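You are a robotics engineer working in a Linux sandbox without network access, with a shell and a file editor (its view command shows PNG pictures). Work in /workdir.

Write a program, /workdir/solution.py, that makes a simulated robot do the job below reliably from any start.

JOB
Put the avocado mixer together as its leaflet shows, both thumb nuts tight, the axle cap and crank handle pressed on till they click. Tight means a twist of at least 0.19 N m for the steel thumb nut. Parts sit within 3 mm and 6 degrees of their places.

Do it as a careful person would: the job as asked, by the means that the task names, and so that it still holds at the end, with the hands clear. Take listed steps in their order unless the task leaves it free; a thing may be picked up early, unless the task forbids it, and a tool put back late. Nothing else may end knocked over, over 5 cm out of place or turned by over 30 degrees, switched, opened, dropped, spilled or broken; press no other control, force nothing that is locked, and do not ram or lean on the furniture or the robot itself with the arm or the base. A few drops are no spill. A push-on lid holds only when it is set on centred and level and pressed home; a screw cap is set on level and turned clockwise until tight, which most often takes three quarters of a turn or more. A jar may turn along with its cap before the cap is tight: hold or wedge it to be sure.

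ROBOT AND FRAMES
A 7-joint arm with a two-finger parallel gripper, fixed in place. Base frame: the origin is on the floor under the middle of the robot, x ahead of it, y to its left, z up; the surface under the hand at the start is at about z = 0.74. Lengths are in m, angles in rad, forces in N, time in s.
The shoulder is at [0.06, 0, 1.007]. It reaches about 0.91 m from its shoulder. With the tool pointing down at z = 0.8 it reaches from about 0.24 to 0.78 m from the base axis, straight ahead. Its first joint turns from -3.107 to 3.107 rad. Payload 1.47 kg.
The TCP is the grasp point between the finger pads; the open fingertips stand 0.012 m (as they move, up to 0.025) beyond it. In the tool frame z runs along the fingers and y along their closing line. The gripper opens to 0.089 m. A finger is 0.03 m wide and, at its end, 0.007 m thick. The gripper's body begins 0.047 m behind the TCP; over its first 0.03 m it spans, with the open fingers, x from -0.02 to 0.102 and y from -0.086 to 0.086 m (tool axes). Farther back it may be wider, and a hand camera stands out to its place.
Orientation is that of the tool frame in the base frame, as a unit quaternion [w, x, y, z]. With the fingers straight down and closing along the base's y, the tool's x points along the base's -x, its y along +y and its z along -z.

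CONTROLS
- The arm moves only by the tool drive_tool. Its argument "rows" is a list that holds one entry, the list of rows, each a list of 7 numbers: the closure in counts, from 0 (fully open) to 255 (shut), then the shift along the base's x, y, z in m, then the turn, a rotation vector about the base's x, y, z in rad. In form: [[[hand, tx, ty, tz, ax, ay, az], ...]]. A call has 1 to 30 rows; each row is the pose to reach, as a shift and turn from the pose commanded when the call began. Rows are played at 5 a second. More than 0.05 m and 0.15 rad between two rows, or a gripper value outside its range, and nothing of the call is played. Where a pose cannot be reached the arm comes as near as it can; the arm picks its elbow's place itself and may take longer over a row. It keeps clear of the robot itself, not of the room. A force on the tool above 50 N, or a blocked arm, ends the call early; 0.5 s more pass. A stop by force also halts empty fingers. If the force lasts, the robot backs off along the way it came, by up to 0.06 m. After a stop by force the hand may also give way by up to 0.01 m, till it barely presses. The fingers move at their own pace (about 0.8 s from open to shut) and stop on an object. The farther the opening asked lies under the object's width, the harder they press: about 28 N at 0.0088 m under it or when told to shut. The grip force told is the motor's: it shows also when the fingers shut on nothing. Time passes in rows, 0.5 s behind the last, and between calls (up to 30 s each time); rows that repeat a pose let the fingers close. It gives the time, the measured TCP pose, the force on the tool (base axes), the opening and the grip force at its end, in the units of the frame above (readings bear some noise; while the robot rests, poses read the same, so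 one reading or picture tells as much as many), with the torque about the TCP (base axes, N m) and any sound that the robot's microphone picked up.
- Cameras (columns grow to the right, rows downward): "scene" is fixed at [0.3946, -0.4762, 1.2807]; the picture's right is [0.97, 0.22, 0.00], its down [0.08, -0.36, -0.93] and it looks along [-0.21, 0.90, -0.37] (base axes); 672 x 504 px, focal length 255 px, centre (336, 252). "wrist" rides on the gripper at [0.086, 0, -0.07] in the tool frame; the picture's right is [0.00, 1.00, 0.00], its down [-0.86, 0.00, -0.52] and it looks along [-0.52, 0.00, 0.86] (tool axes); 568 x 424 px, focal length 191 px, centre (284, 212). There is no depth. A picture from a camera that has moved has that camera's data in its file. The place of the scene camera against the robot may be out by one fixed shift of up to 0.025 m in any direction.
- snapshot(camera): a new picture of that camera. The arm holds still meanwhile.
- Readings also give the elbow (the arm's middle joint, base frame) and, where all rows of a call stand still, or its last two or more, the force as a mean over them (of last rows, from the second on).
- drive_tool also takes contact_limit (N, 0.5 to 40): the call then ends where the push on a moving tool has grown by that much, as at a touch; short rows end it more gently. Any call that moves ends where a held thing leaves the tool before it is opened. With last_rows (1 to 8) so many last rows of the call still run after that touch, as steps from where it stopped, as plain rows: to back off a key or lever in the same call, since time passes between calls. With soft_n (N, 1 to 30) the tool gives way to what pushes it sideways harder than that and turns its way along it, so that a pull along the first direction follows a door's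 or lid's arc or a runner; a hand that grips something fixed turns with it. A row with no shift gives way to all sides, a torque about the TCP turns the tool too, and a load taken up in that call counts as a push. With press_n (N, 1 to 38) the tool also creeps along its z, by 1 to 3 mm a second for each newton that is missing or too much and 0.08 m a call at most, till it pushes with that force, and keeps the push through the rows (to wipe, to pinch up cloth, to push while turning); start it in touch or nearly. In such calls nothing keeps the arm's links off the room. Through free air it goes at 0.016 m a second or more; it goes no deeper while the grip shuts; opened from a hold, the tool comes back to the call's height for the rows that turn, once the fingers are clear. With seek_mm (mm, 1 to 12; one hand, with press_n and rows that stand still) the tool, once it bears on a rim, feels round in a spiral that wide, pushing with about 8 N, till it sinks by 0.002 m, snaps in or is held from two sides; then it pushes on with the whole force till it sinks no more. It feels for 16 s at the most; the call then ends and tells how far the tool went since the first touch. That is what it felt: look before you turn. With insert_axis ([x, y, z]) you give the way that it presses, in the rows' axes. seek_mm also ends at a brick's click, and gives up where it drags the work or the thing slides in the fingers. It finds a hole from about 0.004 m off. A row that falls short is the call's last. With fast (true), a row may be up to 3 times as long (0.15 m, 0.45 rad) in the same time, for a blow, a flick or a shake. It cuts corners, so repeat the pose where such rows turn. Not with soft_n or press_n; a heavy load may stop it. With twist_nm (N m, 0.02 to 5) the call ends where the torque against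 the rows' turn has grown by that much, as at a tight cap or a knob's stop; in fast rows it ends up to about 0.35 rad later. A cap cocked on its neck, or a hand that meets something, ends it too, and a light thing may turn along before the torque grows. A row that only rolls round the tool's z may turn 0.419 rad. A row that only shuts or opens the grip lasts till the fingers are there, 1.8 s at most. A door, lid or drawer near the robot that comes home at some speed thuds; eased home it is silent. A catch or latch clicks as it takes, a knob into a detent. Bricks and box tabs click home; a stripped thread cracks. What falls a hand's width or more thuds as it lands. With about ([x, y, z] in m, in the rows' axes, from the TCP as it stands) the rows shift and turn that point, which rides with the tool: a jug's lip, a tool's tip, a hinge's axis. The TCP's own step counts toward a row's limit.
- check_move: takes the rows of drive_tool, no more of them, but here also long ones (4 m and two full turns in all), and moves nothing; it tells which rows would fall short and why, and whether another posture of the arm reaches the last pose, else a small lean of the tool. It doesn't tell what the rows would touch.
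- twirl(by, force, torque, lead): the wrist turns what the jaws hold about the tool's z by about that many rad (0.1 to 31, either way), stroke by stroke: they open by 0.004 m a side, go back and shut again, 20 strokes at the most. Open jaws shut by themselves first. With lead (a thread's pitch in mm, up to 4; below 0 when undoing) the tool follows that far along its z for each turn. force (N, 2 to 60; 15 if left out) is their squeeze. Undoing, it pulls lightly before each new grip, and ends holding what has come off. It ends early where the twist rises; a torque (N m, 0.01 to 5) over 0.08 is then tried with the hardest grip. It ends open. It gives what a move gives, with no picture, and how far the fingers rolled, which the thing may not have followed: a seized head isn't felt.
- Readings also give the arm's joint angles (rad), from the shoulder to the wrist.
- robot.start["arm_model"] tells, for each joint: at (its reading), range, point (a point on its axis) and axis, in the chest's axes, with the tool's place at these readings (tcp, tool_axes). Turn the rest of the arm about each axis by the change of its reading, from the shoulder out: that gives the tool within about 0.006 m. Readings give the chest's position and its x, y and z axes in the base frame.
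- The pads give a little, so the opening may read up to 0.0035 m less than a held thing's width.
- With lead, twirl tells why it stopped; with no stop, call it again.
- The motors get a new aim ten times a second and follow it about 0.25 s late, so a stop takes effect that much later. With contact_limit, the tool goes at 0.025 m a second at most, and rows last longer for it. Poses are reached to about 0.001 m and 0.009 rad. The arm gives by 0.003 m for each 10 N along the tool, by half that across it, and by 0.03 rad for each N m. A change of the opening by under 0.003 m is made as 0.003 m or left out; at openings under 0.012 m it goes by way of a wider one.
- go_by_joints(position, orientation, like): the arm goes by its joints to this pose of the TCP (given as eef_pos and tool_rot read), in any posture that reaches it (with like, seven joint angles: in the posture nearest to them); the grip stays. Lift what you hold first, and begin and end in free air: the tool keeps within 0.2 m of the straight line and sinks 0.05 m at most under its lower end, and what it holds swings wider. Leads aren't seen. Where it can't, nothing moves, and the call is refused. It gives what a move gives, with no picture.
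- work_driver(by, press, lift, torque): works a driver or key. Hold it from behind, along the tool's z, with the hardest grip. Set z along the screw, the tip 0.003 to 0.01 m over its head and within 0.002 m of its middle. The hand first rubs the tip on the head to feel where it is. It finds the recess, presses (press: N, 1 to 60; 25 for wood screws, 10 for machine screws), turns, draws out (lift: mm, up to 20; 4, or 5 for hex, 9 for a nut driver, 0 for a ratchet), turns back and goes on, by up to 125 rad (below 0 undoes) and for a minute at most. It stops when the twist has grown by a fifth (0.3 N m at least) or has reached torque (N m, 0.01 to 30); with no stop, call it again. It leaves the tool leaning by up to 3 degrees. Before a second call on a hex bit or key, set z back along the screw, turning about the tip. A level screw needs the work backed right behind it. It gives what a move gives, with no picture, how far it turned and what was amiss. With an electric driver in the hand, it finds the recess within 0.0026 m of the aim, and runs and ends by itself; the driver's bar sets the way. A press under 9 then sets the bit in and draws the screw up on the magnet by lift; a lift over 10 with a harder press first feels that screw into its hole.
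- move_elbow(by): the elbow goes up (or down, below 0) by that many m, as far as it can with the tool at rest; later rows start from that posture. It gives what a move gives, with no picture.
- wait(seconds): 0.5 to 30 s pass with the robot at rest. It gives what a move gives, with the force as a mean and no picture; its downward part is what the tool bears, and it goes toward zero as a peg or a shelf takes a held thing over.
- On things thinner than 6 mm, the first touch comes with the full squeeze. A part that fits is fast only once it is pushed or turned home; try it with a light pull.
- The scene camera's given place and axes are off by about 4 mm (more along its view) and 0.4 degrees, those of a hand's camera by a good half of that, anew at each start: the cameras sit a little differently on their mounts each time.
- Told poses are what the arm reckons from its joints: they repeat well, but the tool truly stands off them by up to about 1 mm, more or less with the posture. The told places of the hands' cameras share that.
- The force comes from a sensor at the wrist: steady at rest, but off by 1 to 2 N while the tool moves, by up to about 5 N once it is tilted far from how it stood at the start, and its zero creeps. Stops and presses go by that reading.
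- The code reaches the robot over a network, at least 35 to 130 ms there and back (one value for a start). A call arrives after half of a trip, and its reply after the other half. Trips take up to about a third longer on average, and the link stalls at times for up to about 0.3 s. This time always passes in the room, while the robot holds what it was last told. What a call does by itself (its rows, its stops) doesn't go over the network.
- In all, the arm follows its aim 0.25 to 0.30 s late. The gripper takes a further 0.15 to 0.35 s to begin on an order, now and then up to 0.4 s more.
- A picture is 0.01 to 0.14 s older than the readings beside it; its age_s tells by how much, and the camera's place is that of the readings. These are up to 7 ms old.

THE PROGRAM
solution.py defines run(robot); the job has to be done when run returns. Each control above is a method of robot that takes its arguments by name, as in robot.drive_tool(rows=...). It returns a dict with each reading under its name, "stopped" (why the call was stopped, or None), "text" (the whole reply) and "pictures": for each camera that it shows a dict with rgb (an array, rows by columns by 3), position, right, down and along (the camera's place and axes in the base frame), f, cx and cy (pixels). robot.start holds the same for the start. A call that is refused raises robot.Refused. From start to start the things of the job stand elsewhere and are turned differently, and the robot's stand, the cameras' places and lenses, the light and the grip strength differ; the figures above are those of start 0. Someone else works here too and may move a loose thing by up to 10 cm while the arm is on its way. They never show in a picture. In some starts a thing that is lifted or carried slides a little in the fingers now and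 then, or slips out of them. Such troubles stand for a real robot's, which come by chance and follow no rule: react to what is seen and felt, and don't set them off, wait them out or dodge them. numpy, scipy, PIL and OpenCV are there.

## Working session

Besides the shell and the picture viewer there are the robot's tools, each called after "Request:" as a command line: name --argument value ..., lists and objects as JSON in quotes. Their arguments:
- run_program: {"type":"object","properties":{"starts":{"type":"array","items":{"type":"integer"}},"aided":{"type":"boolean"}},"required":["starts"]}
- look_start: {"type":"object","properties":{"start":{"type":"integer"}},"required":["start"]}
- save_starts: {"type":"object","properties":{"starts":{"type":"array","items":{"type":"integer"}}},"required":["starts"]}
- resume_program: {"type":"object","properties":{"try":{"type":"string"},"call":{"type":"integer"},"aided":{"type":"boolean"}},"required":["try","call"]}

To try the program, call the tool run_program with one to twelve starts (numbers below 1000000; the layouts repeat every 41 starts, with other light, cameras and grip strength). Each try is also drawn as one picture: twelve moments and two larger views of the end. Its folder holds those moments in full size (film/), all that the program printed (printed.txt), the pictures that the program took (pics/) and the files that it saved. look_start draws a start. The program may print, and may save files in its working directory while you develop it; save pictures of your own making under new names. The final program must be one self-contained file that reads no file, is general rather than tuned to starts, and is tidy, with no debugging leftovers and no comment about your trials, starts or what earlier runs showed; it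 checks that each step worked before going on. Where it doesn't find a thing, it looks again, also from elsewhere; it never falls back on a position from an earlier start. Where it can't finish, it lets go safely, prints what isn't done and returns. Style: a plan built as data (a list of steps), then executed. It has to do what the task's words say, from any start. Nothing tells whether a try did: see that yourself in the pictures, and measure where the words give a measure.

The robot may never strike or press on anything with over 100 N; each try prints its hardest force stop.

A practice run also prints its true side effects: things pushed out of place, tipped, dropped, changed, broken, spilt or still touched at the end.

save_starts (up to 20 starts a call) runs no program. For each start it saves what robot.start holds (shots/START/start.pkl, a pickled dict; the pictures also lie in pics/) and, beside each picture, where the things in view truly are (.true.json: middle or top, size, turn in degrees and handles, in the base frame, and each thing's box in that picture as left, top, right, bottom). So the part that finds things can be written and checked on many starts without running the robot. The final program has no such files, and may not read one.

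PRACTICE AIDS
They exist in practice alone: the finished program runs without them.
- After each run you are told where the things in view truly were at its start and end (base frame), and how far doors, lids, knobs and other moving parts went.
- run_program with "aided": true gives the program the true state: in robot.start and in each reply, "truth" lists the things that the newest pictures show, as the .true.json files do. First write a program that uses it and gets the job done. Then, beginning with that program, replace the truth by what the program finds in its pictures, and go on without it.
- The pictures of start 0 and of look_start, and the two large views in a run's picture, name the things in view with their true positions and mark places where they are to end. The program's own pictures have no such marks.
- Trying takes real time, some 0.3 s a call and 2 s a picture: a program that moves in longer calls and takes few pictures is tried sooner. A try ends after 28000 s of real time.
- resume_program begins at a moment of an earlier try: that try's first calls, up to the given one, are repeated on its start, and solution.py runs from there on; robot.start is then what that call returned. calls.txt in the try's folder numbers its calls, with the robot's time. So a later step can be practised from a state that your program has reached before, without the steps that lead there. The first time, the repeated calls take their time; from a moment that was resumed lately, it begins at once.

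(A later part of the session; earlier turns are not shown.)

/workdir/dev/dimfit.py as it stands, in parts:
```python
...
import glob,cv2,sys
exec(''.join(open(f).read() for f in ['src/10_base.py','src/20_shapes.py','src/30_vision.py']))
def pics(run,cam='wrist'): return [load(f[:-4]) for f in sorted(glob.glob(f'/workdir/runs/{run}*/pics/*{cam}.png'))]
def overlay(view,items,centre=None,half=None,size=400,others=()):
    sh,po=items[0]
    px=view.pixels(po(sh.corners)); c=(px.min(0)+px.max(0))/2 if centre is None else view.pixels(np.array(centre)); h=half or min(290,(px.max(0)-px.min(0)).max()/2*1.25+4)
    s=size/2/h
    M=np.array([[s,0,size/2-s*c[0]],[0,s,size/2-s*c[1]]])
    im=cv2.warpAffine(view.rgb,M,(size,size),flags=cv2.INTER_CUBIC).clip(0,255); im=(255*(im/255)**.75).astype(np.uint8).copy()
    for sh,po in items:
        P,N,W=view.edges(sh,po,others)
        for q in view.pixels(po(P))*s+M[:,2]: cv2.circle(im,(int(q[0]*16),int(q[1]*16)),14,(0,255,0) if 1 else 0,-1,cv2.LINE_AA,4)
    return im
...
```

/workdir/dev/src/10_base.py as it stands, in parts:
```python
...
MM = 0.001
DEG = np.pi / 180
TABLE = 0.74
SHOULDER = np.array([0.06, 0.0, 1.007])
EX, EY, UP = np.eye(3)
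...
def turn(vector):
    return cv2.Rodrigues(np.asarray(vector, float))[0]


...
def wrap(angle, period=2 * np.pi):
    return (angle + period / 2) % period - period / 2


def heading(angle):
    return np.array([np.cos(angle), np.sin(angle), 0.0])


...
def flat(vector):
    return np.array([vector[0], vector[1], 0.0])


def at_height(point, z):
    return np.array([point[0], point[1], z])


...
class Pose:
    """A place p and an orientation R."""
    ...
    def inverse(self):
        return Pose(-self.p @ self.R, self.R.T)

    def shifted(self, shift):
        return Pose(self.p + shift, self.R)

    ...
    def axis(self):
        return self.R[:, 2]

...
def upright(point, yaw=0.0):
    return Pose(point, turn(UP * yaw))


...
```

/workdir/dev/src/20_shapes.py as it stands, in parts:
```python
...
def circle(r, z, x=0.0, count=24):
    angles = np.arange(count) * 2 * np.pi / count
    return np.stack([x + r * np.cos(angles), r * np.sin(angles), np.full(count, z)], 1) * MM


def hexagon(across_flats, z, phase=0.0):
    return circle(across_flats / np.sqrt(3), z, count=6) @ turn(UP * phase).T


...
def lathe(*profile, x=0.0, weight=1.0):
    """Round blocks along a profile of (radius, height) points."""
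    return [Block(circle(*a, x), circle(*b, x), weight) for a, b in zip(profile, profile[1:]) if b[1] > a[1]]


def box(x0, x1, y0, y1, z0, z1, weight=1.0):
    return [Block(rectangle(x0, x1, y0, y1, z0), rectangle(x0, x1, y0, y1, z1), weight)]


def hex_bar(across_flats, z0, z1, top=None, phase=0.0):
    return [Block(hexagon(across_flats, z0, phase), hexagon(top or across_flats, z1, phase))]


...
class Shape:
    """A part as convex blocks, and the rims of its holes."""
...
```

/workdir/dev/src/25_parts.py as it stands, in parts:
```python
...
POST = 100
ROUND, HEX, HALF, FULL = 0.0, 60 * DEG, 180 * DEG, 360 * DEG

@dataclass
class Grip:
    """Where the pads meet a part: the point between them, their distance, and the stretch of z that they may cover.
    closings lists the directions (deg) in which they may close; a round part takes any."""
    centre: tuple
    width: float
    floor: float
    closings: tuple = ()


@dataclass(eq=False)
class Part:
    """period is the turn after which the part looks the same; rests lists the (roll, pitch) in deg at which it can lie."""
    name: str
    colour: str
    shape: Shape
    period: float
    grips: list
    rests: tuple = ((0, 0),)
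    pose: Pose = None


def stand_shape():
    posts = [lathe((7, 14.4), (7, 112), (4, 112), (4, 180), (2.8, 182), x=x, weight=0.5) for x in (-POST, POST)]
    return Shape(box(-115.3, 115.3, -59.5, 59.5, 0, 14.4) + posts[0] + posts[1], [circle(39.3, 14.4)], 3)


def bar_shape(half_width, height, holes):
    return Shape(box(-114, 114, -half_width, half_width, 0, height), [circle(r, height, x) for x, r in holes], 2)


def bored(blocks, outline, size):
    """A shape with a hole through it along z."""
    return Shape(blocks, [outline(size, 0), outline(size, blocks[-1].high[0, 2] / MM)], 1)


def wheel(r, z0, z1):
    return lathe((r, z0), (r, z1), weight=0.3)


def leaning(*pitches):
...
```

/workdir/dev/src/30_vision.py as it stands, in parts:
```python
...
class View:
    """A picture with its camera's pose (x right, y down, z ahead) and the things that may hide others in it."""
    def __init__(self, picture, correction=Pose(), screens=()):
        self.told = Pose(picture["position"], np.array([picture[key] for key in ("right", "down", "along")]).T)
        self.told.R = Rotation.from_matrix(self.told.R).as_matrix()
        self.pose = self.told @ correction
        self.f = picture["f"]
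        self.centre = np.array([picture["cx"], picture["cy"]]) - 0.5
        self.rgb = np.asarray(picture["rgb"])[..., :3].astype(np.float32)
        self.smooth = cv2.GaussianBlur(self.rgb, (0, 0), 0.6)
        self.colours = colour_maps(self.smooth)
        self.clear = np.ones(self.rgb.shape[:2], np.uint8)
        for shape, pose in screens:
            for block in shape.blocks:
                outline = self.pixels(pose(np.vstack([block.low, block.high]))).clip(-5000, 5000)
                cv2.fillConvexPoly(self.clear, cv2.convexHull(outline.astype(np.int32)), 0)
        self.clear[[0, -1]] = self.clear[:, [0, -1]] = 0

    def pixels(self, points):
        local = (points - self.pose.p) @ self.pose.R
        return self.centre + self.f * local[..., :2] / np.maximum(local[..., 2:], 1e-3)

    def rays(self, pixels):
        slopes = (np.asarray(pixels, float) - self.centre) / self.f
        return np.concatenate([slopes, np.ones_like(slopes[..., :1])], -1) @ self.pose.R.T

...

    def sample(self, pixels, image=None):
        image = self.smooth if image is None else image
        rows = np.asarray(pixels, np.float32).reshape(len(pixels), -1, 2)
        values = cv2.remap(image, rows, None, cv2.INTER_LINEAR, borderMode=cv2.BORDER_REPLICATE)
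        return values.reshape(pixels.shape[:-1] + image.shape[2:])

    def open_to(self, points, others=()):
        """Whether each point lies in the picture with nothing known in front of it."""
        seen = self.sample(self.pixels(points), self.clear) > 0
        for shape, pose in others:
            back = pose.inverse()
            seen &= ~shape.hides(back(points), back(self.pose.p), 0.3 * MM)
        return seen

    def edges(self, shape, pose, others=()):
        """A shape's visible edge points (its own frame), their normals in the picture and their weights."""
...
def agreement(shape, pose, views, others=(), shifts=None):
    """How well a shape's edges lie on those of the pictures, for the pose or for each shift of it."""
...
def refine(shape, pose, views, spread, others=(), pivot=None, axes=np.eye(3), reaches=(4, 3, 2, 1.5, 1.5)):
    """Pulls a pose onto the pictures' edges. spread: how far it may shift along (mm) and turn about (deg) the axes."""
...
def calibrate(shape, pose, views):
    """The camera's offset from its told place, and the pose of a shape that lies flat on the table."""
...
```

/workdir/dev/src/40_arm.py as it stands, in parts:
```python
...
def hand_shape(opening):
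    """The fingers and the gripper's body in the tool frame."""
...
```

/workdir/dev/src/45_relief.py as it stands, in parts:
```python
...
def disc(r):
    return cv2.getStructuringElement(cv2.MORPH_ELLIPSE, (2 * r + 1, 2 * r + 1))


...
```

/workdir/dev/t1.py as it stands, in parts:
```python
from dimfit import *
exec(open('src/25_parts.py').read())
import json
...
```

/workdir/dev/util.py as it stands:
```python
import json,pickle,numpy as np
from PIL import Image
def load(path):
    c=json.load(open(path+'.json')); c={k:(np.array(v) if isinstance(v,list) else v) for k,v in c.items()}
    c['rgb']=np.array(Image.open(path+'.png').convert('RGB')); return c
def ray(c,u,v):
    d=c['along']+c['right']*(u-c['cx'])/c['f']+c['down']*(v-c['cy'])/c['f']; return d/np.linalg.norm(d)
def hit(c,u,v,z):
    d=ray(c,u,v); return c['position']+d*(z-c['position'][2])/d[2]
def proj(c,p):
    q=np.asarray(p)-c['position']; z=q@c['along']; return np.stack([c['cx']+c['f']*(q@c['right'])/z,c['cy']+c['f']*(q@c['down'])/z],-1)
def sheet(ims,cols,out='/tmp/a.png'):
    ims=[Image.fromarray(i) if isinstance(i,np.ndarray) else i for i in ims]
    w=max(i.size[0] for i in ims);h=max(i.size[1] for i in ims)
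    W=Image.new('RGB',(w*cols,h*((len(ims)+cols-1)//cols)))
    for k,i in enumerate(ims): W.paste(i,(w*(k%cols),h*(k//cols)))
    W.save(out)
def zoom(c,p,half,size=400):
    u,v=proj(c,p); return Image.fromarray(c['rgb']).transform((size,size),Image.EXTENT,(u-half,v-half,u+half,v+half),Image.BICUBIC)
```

View /tmp/a.png

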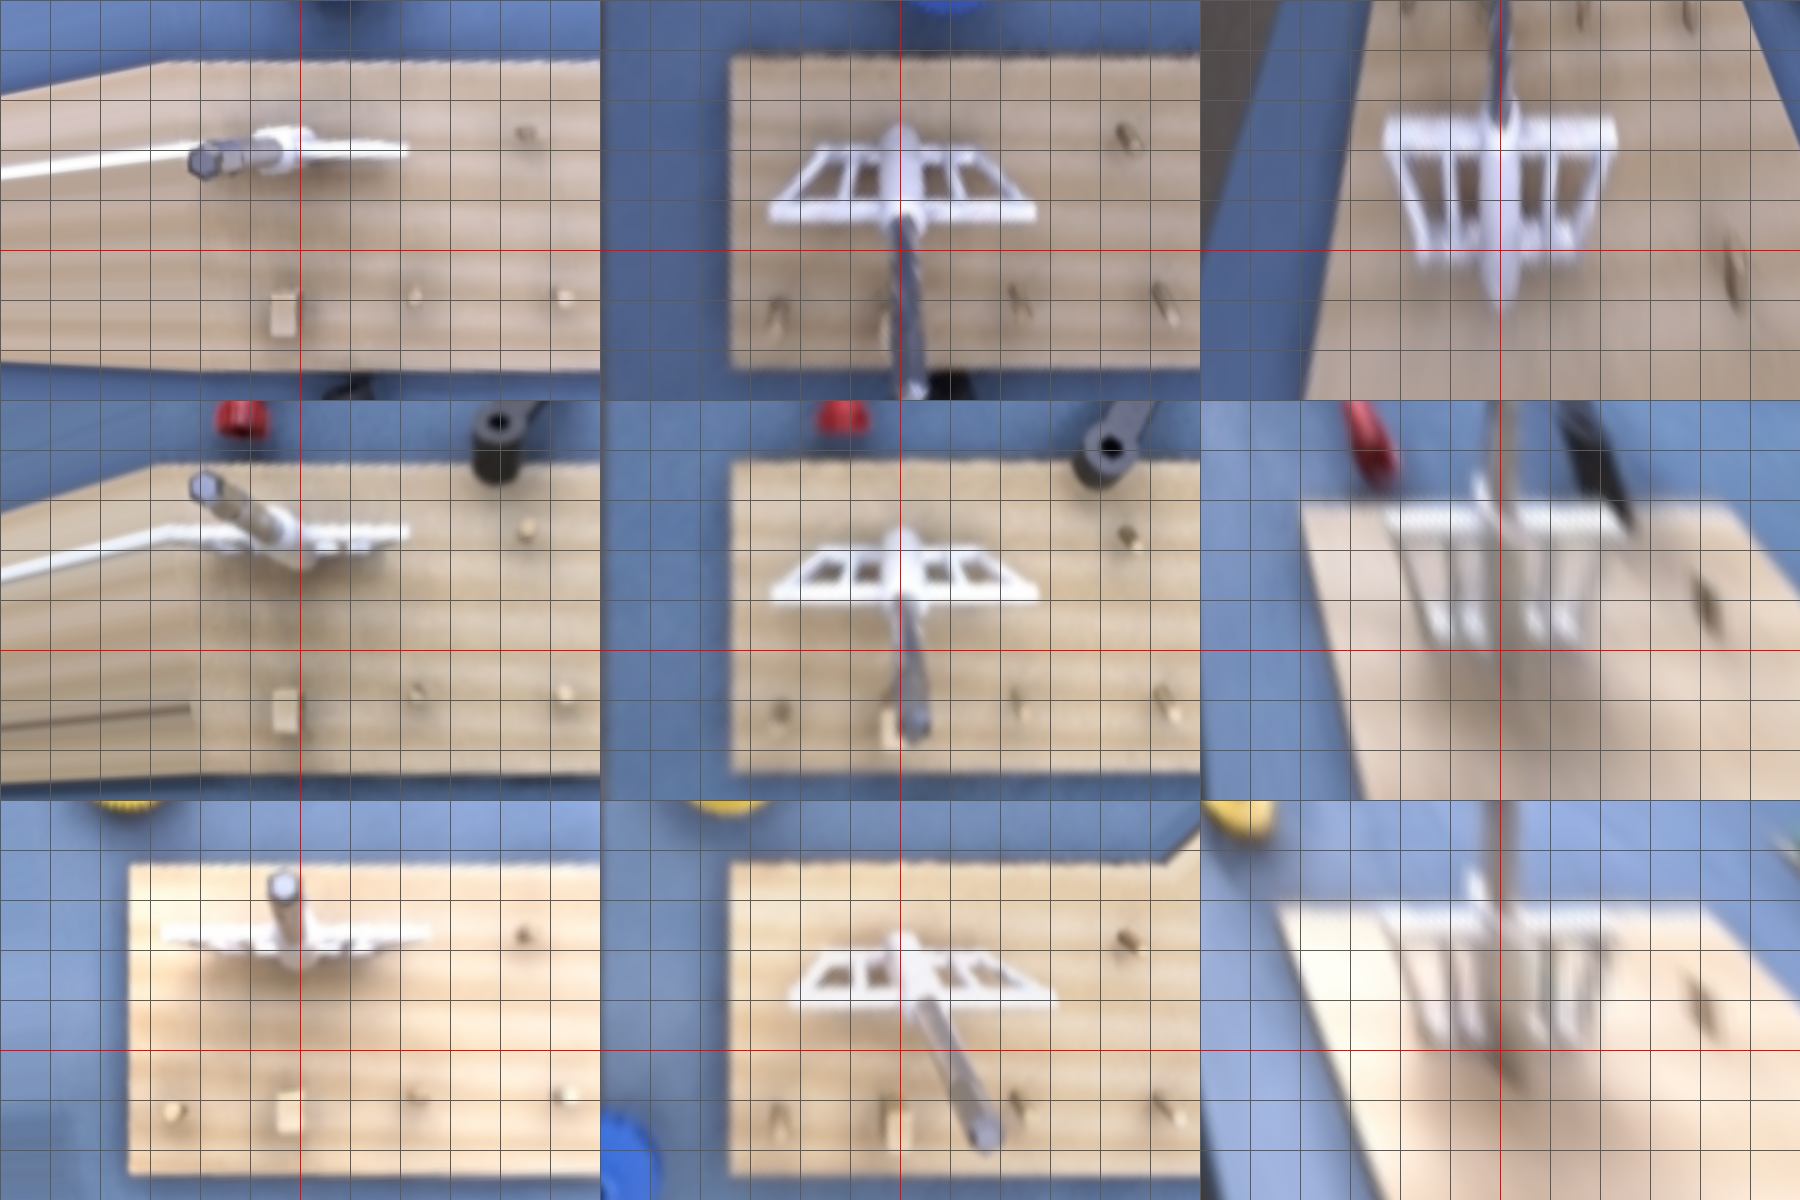

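```bash
cd /workdir/dev; python - <<'E'
import re
s=open('src/25_parts.py').read()
s=s[:s.index('@dataclass\nclass Grip')]+'''@dataclass
class Grip:
    """Where the pads meet a part: the point between them, their distance, and the least z that they may reach.
    closings lists the directions (deg) in which they may close; a round part takes any."""
    centre: tuple
    width: float
    floor: float
    closings: tuple = tuple(range(0, 360, 15))


@dataclass(eq=False)
class Part:
    """A thing on the table. period is the turn after which it looks the same, rests the (roll, pitch) in deg at which it
    can lie, bulk the room that it takes, and home the holder in which it comes and its place there.
    It is fitted with the first of its grips."""
    name: str
    colour: str
    shape: Shape
    period: float
    grips: tuple = ()
    rests: tuple = ((0, 0),)
    levels: tuple = (0, 10)
    bulk: Shape = None
    home: tuple = None
    pose: Pose = None
    fitted: bool = False

    def __post_init__(self):
        self.bulk = self.bulk or self.shape

    @property
    def middle(self):
        return self.pose(self.shape.middle)

    @property
    def top(self):
        return self.pose(UP * self.shape.height)


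def stand_shape():
    posts = [lathe((7, 14.4), (7, 112), (4, 112), (4, 180), (2.8, 182), x=x, weight=0.5) for x in (-POST, POST)]
    return Shape(box(-115.3, 115.3, -59.5, 59.5, 0, 14.4) + posts[0] + posts[1], [circle(39.3, 14.4)], 3)


def bar_shape(half_width, height, holes):
    return Shape(box(-114, 114, -half_width, half_width, 0, height), [circle(r, height, x) for x, r in holes], 2)


def bored(blocks, outline, size):
    """A shape with a hole through it along z."""
    return Shape(blocks, [outline(size, 0), outline(size, blocks[-1].high[0, 2] / MM)], 1)


def wheel(r, z0, z1):
    return lathe((r, z0), (r, z1), weight=0.3)


def leaning(*pitches):
    return tuple((0, pitch) for pitch in pitches)


def make_parts():
    sides, ends, flats = (90, 270), (0, 180), tuple(range(0, 360, 60))
    board = Shape(box(-100, 100, -62, 62, 0, 10), spacing=3)
    pins = [box(x - r, x + r, y - r, y + r, 10, 28)[0]
            for x, y, r in ((58, 33, 3), (-80, -31, 3), (14, -29, 3), (72, -29, 3), (-36, -34, 8), (-32, 27, 3))]
    bowl = Shape(lathe((39, 0), (56, 38), (58, 76)), [circle(55.1, 76)], 3)
    paddle = Shape(lathe((8.2, 0), (8.2, 58), (4.8, 58), (4.8, 116)) + box(-46, 46, -2.6, 2.6, 46, 50.5)
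                   + box(-32, 32, -2.6, 2.6, 1, 5, weight=0.5)
                   + hex_bar(8.66, 116, 137, phase=30 * DEG) + hex_bar(8.66, 137, 140, 5.5, 30 * DEG))
    guard = Shape(lathe((13, 0), (13, 23)), [circle(6.1, 23), circle(6.1, 0), circle(60, 8)])
    deck = bar_shape(22, 12, [(-POST, 4.4), (0, 8.3), (32, 4.2), (64, 4.2), (POST, 4.4)])
    plate = bar_shape(17, 6, [(-POST, 4.4), (32, 4.6), (64, 5.5), (POST, 4.4)])
    bushing = bored(lathe((8, 0), (8, 10), (11, 10), (11, 18)), circle, 5.1)
    short_axle = Shape(lathe((3, 0), (4, 1), (4, 52), (3, 53)), [], 1)
    crank_axle = Shape(lathe((4, 0), (4, 10)) + hex_bar(8.66, 10, 80, phase=30 * DEG) + lathe((3, 80), (3, 90), (2.2, 91)), [], 1)
    small = bored(wheel(10.3, 0, 8) + lathe((8, 8), (8, 21)), hexagon, 9.1)
    double = bored(lathe((8, 0), (8, 8)) + wheel(22.3, 8, 16) + wheel(10.3, 16, 26) + lathe((8, 26), (8, 36.5)), circle, 4.1)
    drive = bored(lathe((8, 0), (8, 18)) + wheel(22.3, 18, 26) + lathe((8, 26), (8, 36.5)), hexagon, 9.1)
    sleeve = bored(lathe((8.5, 0), (8.5, 38)), circle, 5.06)
    nut = bored(lathe((8.9, 0), (8.9, 4.5), (13, 4.5), (13, 13.3)), circle, 4.1)
    crank = Shape(lathe((10, 0), (10, 26)) + box(5, 61.4, -7.4, 7.4, 18.5, 25.3)
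                  + lathe((3.9, 25.3), (3.9, 40.5), (2.9, 42), x=52, weight=0.5), [hexagon(9, 26), hexagon(9, 0)], 1)
    handle = Shape(lathe((9.9, 0), (12.8, 34), (8.7, 40)), [circle(4.1, 0)], 1)
    cap = Shape(lathe((9, 0), (9, 12.7), (7.15, 15.4)), [circle(3.1, 0)], 1)
    parts = [
        Part("stand", "green", stand_shape(), HALF, levels=(0,)),
        Part("peg board", "wood", board, HALF, levels=(0,), bulk=Shape(board.blocks + pins)),
        Part("gear deck", "green", deck, FULL, [Grip((0, 0, 7), 44, 2, sides)], levels=(0, 15)),
        Part("top plate", "steel", plate, FULL, [Grip((0, 0, 3), 34, -2, sides)], levels=(0, 15)),
        Part("bowl", "cream", bowl, ROUND, [Grip((56.2, 0, 68), 3, 54, ends)], levels=(0,)),
        Part("splash guard", "green", guard, ROUND, [Grip((0, 0, 16), 26, 10)],
             bulk=Shape(guard.blocks + lathe((60, 0), (60, 9)))),
        Part("axle block", "wood", Shape(box(-42, 42, -18, 18, 0, 15), spacing=2), HALF, levels=(0,)),
        Part("paddle", "steel", paddle, HALF, [Grip((0, 0, 127), 8.66, 114, flats)], ((92, 0),),
             home=("peg board", (-32, 27, 10))),
        Part("crank axle", "steel", crank_axle, HEX, [Grip((0, 0, 71), 8.66, 60, flats)], leaning(90),
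             home=("axle block", (24, 0, 6))),
        Part("short axle", "steel", short_axle, ROUND, [Grip((0, 0, 44), 8, 33)], leaning(90),
             home=("axle block", (-24, 0, 6))),
        Part("double gear", "yellow", double, ROUND, [Grip((0, 0, 32), 16, 27.5), Grip((0, 0, 12), 43, 2)],
             leaning(0, 31, 50, 123, 180)),
        Part("drive gear", "blue", drive, HEX, [Grip((0, 0, 32), 16, 27.5), Grip((0, 0, 22), 43, 2)],
             leaning(0, 30, 53, 143, 180)),
        Part("crank arm", "black", crank, FULL, [Grip((0, 0, 17), 20, 8, sides), Grip((25.7, 0, 22), 71.4, 2, ends)],
             ((0, 19), (0, 0), (90, 0), (-90, 0), (180, -17))),
        Part("handle", "brown", handle, ROUND, [Grip((0, 0, 32), 25.6, 22)], leaning(0, 85, 180)),
        Part("small gear", "red", small, HEX, [Grip((0, 0, 16), 16, 10)], leaning(0, 95, 180)),
        Part("bushing", "yellow", bushing, ROUND, [Grip((0, 0, 14), 22, 11.5)], leaning(0, 85, 180)),
        Part("cap", "red", cap, ROUND, [Grip((0, 0, 8), 18, 2.5)], leaning(0, 90, 180)),
        Part("first sleeve", "black", sleeve, ROUND, [Grip((0, 0, 33), 17, 28)], leaning(0, 90)),
        Part("second sleeve", "black", sleeve, ROUND, [Grip((0, 0, 33), 17, 28)], leaning(0, 90)),
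        Part("first nut", "steel", nut, ROUND, [Grip((0, 0, 9), 26, 2.5)], leaning(0, 90, 180)),
        Part("second nut", "steel", nut, ROUND, [Grip((0, 0, 9), 26, 2.5)], leaning(0, 90, 180)),
    ]
    return {part.name: part for part in parts}
'''
open('src/25_parts.py','w').write(s)

s=open('src/30_vision.py').read()
a=s.index("        self.clear = np.ones"); b=s.index("    def pixels(self")
s=s[:a]+'''        self.clear = 1 - self.outline(screens)
        self.clear[[0, -1]] = self.clear[:, [0, -1]] = 0

'''+s[b:]
a=s.index("    def rays(self"); b=s.index("    def sample(self")
s=s[:a]+'''    def outline(self, things):
        """The pixels that these shapes cover in their poses."""
        mask = np.zeros(self.smooth.shape[:2], np.uint8)
        for shape, pose in things:
            for block in shape.blocks:
                corners = self.pixels(pose(np.vstack([block.low, block.high]))).clip(-2000, 2000)
                cv2.fillConvexPoly(mask, cv2.convexHull(np.round(16 * corners).astype(np.int32)), 1, shift=4)
        return mask

'''+s[b:]
s=s.replace('''        self.rgb = np.asarray(picture["rgb"])[..., :3].astype(np.float32)
        self.smooth = cv2.GaussianBlur(self.rgb, (0, 0), 0.6)
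''','''        self.smooth = cv2.GaussianBlur(np.asarray(picture["rgb"])[..., :3].astype(np.float32), (0, 0), 0.6)
''')
s=s.rstrip()+'\n'
open('src/30_vision.py','w').write(s)
s=open('dimfit.py').read().replace('view.rgb','view.smooth'); open('dimfit.py','w').write(s)
E
cat > src/35_finder.py <<'E'


# ---------------------------------------------------------------- finding parts

class Chart:
    """A square grid of cells over the table; the first index runs along x."""

    def __init__(self, centre, reach, step):
        self.step, self.side = step, 2 * int(reach / step) + 1
        self.corner = flat(centre) - step * (self.side // 2) * (EX + EY)

    def cells(self, points):
        return np.round((points[..., :2] - self.corner[:2]) / self.step).clip(0, self.side - 1).astype(np.int32)

    def places(self):
        ticks = np.arange(self.side, dtype=np.float32) * self.step
        return self.corner.astype(np.float32) + np.stack(np.meshgrid(ticks, ticks, 0, indexing="ij"), -1)[:, :, 0]

    def read(self, layer, points):
        cells = self.cells(points)
        return layer[cells[..., 0], cells[..., 1]]

    def project(self, view, image, z):
        """An image of a view as it falls on the level z."""
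        lens = np.array([[view.f, 0, view.centre[0]], [0, view.f, view.centre[1]], [0, 0, 1]])
        plane = np.array([EY * self.step, EX * self.step, at_height(self.corner, z) - view.pose.p]).T
        return cv2.warpPerspective(image, lens @ view.pose.R.T @ plane, (self.side, self.side),
                                   flags=cv2.INTER_LINEAR | cv2.WARP_INVERSE_MAP)

    def nearness(self, view):
        """A weight for each cell that grows with the size at which the view shows it."""
        rays = self.places() + (UP * TABLE - view.pose.p).astype(np.float32)
        return (rays @ view.pose.axis.astype(np.float32) > 0) / np.square(rays).sum(-1)

    def shares(self, views, colour, levels):
        """For each level, how much the views that see a cell show that colour there."""
        total, count = np.zeros((2, len(levels), self.side, self.side), np.float32)
        for view in views:
            weight = self.nearness(view)
            for k, z in enumerate(levels):
                total[k] += weight * self.project(view, view.colours[colour] * view.clear, z)
                count[k] += weight * self.project(view, 255 * view.clear, z)
        return total / (count + 1e-3)


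def probes(shape, rotation, step):
    """For a shape that lies so turned on the level zero: its pose, points inside it and points just beside it."""
    corners = shape.corners @ rotation.T
    low, high = corners.min(0), corners.max(0)
    ticks = [np.arange(low[i] - 3 * step, high[i] + 3 * step, step / 2) for i in (0, 1)]
    levels = low[2] + np.arange(1, np.clip(round((high[2] - low[2]) / step), 1, 14) + 1) * step - step / 2
    lattice = np.stack(np.meshgrid(*ticks, levels, indexing="ij"), -1)
    distance = shape.distance(lattice.reshape(-1, 3) @ rotation).reshape(lattice.shape[:-1])
    beside = (distance > 0.8 * step) & (distance < 2.2 * step) & (distance.min(2, keepdims=True) > 0.8 * step)
    inside = lattice[distance < max(-0.3 * step, distance.min() / 2)]
    anchor = at_height(inside[np.argmin(np.linalg.norm(inside - np.median(inside, 0), axis=1))], low[2])
    chance = np.random.default_rng(0)
    return Pose(-anchor, rotation), *(chance.permutation(points)[:90] - anchor for points in (inside, lattice[beside]))


def guesses(part, views, centre, reach, allowed, levels):
    """Rough poses of a part within reach of a point, the likeliest first, by where the views show its colour."""
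    step = float(np.clip(part.shape.size / 14, 2 * MM if reach < 0.05 else 3 * MM, 6 * MM))
    layouts = [probes(part.shape, turn(EY * pitch * DEG) @ turn(EX * roll * DEG), step) for roll, pitch in part.rests]
    everything = np.vstack([points for _, *both in layouts for points in both])
    chart = Chart(centre, reach + np.hypot(*everything[:, :2].T).max() + 3 * step, step)
    depth = int((everything[:, 2].max() + max(levels) - min(levels)) / step) + 2
    volume = chart.shares(views, part.colour, min(levels) + step * (np.arange(depth) + 0.5))
    places = chart.places()
    searched = (np.linalg.norm(places - flat(centre), axis=-1) <= reach) & allowed(places)
    found = []
    for (rest, inside, beside), level in itertools.product(layouts, levels):
        lift = round((level - min(levels)) / step)
        axial = inside[np.argmin(np.hypot(*inside[:, :2].T))]
        cells = np.flatnonzero(searched & (volume[lift + int(axial[2] / step)] > 0.25))
        spots = places.reshape(-1, 3)[cells]
        span = FULL if 0.1 < rest.tilt < 3 else part.period if part.period > HEX else 1e-3
        for yaw in np.arange(0, span if len(cells) else 0, min(20 * DEG, 1.5 * step / part.shape.size)):
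            scores = 0
            for sign, points in ((1, inside), (-1, beside)):
                i, j, k = np.round(points @ turn(UP * yaw).T / step - (0, 0, 0.5)).astype(int).T
                scores += sign * volume.ravel()[cells[:, None] + ((k + lift) * chart.side + i) * chart.side + j].mean(1)
            for _ in range(5):
                best = np.argmax(scores)
                found.append((float(scores[best]), upright(at_height(spots[best], level), yaw) @ rest))
                scores[np.linalg.norm(spots - spots[best], axis=1) < 0.02] = -1
    return sorted((entry for entry in found if entry[0] > 0.1), key=lambda entry: -entry[0])


def alike(part, a, b, distance, angle):
    """Whether two poses of a part are about the same, its symmetry aside."""
    between = a.inverse() @ b
    return (np.linalg.norm(a(part.shape.middle) - b(part.shape.middle)) < distance and between.tilt < angle
            and (part.period <= HEX or abs(wrap(between.yaw, part.period)) < angle))


def distinct(part, ranked, spots, each):
    """The best guesses at so many spots, with so many different poses at each."""
    groups = []
    for score, pose in ranked:
        if score < 0.4 * ranked[0][0]:
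            break
        group = next((g for g in groups if alike(part, pose, g[0], 0.9 * part.shape.size, FULL)), None)
        if group is None and len(groups) < spots:
            groups.append([pose])
        elif group and len(group) < each and not any(alike(part, pose, other, 0.3 * part.shape.size, 25 * DEG) for other in group):
            group.append(pose)
    return [pose for group in groups for pose in group]


def best_views(views, point, count):
    seeing = [view for view in views if view.open_to(point[None])[0]]
    return sorted(seeing, key=lambda view: np.linalg.norm(view.pose.p - point))[:count]


def filling(part, pose, views):
    """How much more of the part's colour the views show within its outline than round it."""
    sums = np.full((2, 2), 1e-9)
    for view in views:
        inside = view.outline([(part.shape, pose)])
        width = max(2, round(5 * MM * view.f / np.linalg.norm(pose.p - view.pose.p)))
        for row, mask in zip(sums, (inside, cv2.dilate(inside, np.ones((2 * width + 1,) * 2, np.uint8)) - inside)):
            shown = view.colours[part.colour][(mask & view.clear) > 0]
            row += shown.sum() / 255, len(shown)
    return sums[0, 0] / sums[0, 1] - sums[1, 0] / sums[1, 1]


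def grounded(shape, pose, levels):
    """The pose moved up or down so that the shape rests on the nearest of these levels."""
    lowest = pose(shape.corners)[:, 2].min()
    return pose.shifted(UP * (min(levels, key=lambda z: abs(z - lowest)) - lowest))


def settle(part, pose, views, others):
    """Pulls a rough pose of a resting part onto the edges."""
    lean = 6 if 0.1 < pose.tilt < 3 else 3 if part.period == FULL else 0.3
    spin = 12 if part.period > HEX or lean == 6 else 0.01
    return refine(part.shape, pose, views, (4, 4, 1, lean, lean, spin), others, reaches=(4, 3, 2, 1.5))


def matches(part, views, centre, reach, allowed, others, levels, spots=5, each=4):
    """Poses of a part that fit the views, as (likeness, pose), the best first."""
    found = []
    for pose in distinct(part, guesses(part, views, centre, reach, allowed, levels), spots, each):
        chosen = best_views(views, pose(part.shape.middle), 3)
        if chosen:
            pose = settle(part, pose, chosen, others)
            found.append((agreement(part.shape, pose, chosen, others), filling(part, pose, chosen), pose))
    return found
E
cat > tf.py <<'E'
from util import *
import glob,cv2,sys,time
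exec(''.join(open(f).read() for f in sorted(glob.glob('src/*.py'))))
from dimfit import overlay
MOUNT=Pose((.086,0,-.07),Rotation.from_matrix(np.array([[0,1,0],[-.857,0,-.515],[-.515,0,.857]]).T).as_matrix())
def views(run,op=.0888,pick=None):
    V=[]
    for f in sorted(glob.glob(f'../runs/{run}/pics/*wrist.png'))[pick or slice(None)]:
        p=load(f[:-4]); t=View(p).told@MOUNT.inverse(); V.append(View(p,Pose(),[(hand_shape(op),t)]))
    return V
TN={'stand':'mixer stand','bowl':'mixer bowl','paddle':'mashing paddle','bushing':'brass bushing','first sleeve':'spacer sleeve','second sleeve':'spacer sleeve','first nut':'steel thumb nut','second nut':'steel thumb nut','cap':'axle cap','handle':'crank handle'}
def centre(part,pose):
    c=pose(part.shape.corners); return (c.min(0)+c.max(0))/2
if __name__=='__main__':
  for s in map(int,sys.argv[1:]):
    T=pickle.load(open(f'../runs/009_start{s}/truth.pkl','rb')); V=views(f'009_start{s}'); P=make_parts()
    W=Chart(SHOULDER,1,.004); free=(W.shares(V,'table',[TABLE])[0]>.5).astype(np.uint8); free=cv2.morphologyEx(free,cv2.MORPH_OPEN,disc(2)); dist=cv2.distanceTransform(1-free,cv2.DIST_L2,3)*W.step
    allowed=lambda p:W.read(dist,p)<.07
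    for part in P.values():
        if 'second' in part.name or part.home: continue
        t0=time.time()
        G=matches(part,V,SHOULDER+.45*heading(55*DEG),.6,allowed,[],[TABLE+l*MM for l in part.levels]); G.sort(key=lambda g:-g[0]*g[1])
        tr=[np.array(t['centre']) for t in T if t['name']==TN.get(part.name,part.name)]
        if part.name=='stand':
            c,po=calibrate(part.shape,G[0][2],best_views(V,G[0][2].p,5))
            for v in V: v.pose=v.told@c
        print(s,part.name.ljust(13),'%.1fs'%(time.time()-t0),' '.join('%02.0f/%02.0f%s'%(100*a,100*b,'*%d'%(po.tilt/DEG) if any(np.linalg.norm((centre(part,po)-c)[:2])<.012 for c in tr) else '') for a,b,po in G[:7]),'' if tr else 'no truth')
E
python tf.py 2 16
```

```text
2 stand         1.0s 57/86*0 25/54 14/43 13/40 
2 peg board     0.3s 67/78 47/43 28/47 23/37 26/29 14/38 no truth
2 gear deck     0.6s 65/92*0 58/92*0 37/66 35/55 23/41 19/38 21/33 
2 top plate     0.7s 87/63*1 78/63*1 55/50 45/51 49/47 44/50 38/49 
2 bowl          0.4s 14/41 16/32 13/33 11/36 
2 splash guard  0.6s 74/79*0 74/79*0 19/31 15/38 12/36 12/34 14/28 
2 axle block    0.8s 61/76 48/59 46/54 46/52 44/47 45/44 42/46 no truth
2 double gear   2.1s 63/91*0 41/83*26 38/84*25 34/72*31 23/41 20/39 22/34 
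2 drive gear    0.9s 34/80*137 24/81*33 24/72*149 19/74*26 
2 crank arm     11.4s 44/38*92 28/37*169 25/39*19 25/37*156 23/34*5 21/35*20 24/29 
2 handle        1.7s 56/75 49/75 49/72 33/71 25/31 22/26 25/22 no truth
2 small gear    0.5s 53/71*0 41/66*102 42/59 41/59 40/60 40/60*100 39/61*102 
2 bushing       0.7s 45/59*92 41/60*87 49/50*88 41/55*85 33/41 26/48 28/42 
2 cap           0.5s 67/85 57/86 50/82 48/82 49/75 49/74 48/72 no truth
2 first sleeve  1.4s 65/64*0 59/60*0 49/46 49/46 38/43*88 38/42*92 33/34 
2 first nut     1.4s 76/85*0 73/80 67/83*0 53/86*179 57/77 54/80*179 50/81 
16 stand         0.8s 58/78*0 26/56 16/44*0 18/34 13/42 13/30 
16 peg board     0.3s 69/72 43/43 35/43 36/40 23/36 14/26 no truth
16 gear deck     0.5s 62/90*1 55/90*1 36/70 34/57 28/45 27/45 24/48 
16 top plate     0.8s 82/79*3 73/80*3 52/59 47/44 46/45 44/47 43/47 
16 bowl          0.3s 66/75*0 38/55 24/38 15/26 10/34 
16 splash guard  0.6s 74/74*0 74/74*0 14/38 13/39 12/41 12/30 09/32 
16 axle block    0.7s 65/72 54/52 49/54 41/56 48/46 35/45 35/42 no truth
16 double gear   2.5s 44/69*33 45/66*31 45/64*119 35/56*35 24/40 23/40 22/41 
16 drive gear    0.8s 42/79*145 39/82*31 29/84*142 31/74*29 28/45 28/43 30/37 
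16 crank arm     9.0s 55/72*22 46/70*166 36/61*161 35/57*4 22/41 21/37 25/31 
16 handle        1.3s 63/80 60/78 52/78 37/55 33/41 31/41 27/36 no truth
16 small gear    0.5s 50/54 46/57 39/58*97 43/52 39/55 39/54*97 25/54*92 
16 bushing       0.9s 42/68*77 41/69*90 43/65*85 42/65*80 33/41 33/37 36/33 
16 cap           0.4s 63/77*179 55/78*87 50/79*96 48/74*88 39/63 31/62 31/60 
16 first sleeve  1.7s 70/60*0 48/60 48/59 50/55*0 40/61 40/62 36/54 
16 first nut     1.6s 78/87*0 74/81*0 64/79*0 55/83*179 57/79*179 51/87*179 52/80*179 
```

```bash
cd /workdir/dev; python - <<'E'
s=open('src/35_finder.py').read()
a=s.index("def distinct("); b=s.index("def best_views")
s=s[:a]+'''def distinct(part, ranked, spots):
    """The best guesses at so many spots, with two at the most for each way of lying there."""
    groups = []
    for score, pose in ranked:
        group = next((group for group in groups if alike(part, pose, group[0], 0.9 * part.shape.size + 5 * MM, FULL)), None)
        if group is None and len(groups) < spots and score > 0.5 * ranked[0][0]:
            groups.append([pose])
        elif group and score > 0.3 * ranked[0][0]:
            kin = [other for other in group if np.allclose(other.R[2], pose.R[2])]
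            if len(kin) < 2 and not any(alike(part, pose, other, 0.4 * part.shape.size, 50 * DEG) for other in kin):
                group.append(pose)
    return [pose for group in groups for pose in group]


'''+s[b:]
s=s.replace("spots=5, each=4","spots=5").replace("spots, each)","spots)")
s=s.replace("for yaw in np.arange(0, span if len(cells) else 0, min(20 * DEG, 1.5 * step / part.shape.size)):","for yaw in np.arange(0, span if len(cells) else 0, min(20 * DEG, 2 * step / part.shape.size)):")
open('src/35_finder.py','w').write(s)
E
cat > v5.py <<'E'
from tf import *
V=views('009_start2'); P=make_parts(); part=P['bowl']
W=Chart(SHOULDER+.45*heading(55*DEG),.6,.003)
ims=[(255*W.shares(V,c,[z])[0]).astype(np.uint8) for c,z in(('table',TABLE),('cream',TABLE+.03),('black',TABLE+.01))]
ims+=[overlay(v,[(part.shape,upright((.518,.66,.74)))]) for v in best_views(V,np.array((.518,.66,.78)),3)]
ims+=[cv2.resize(v.colours['cream'],(400,300)) for v in best_views(V,np.array((.518,.66,.78)),3)]
sheet(ims,3)
E
python v5.py
```

```text
(no output)
```

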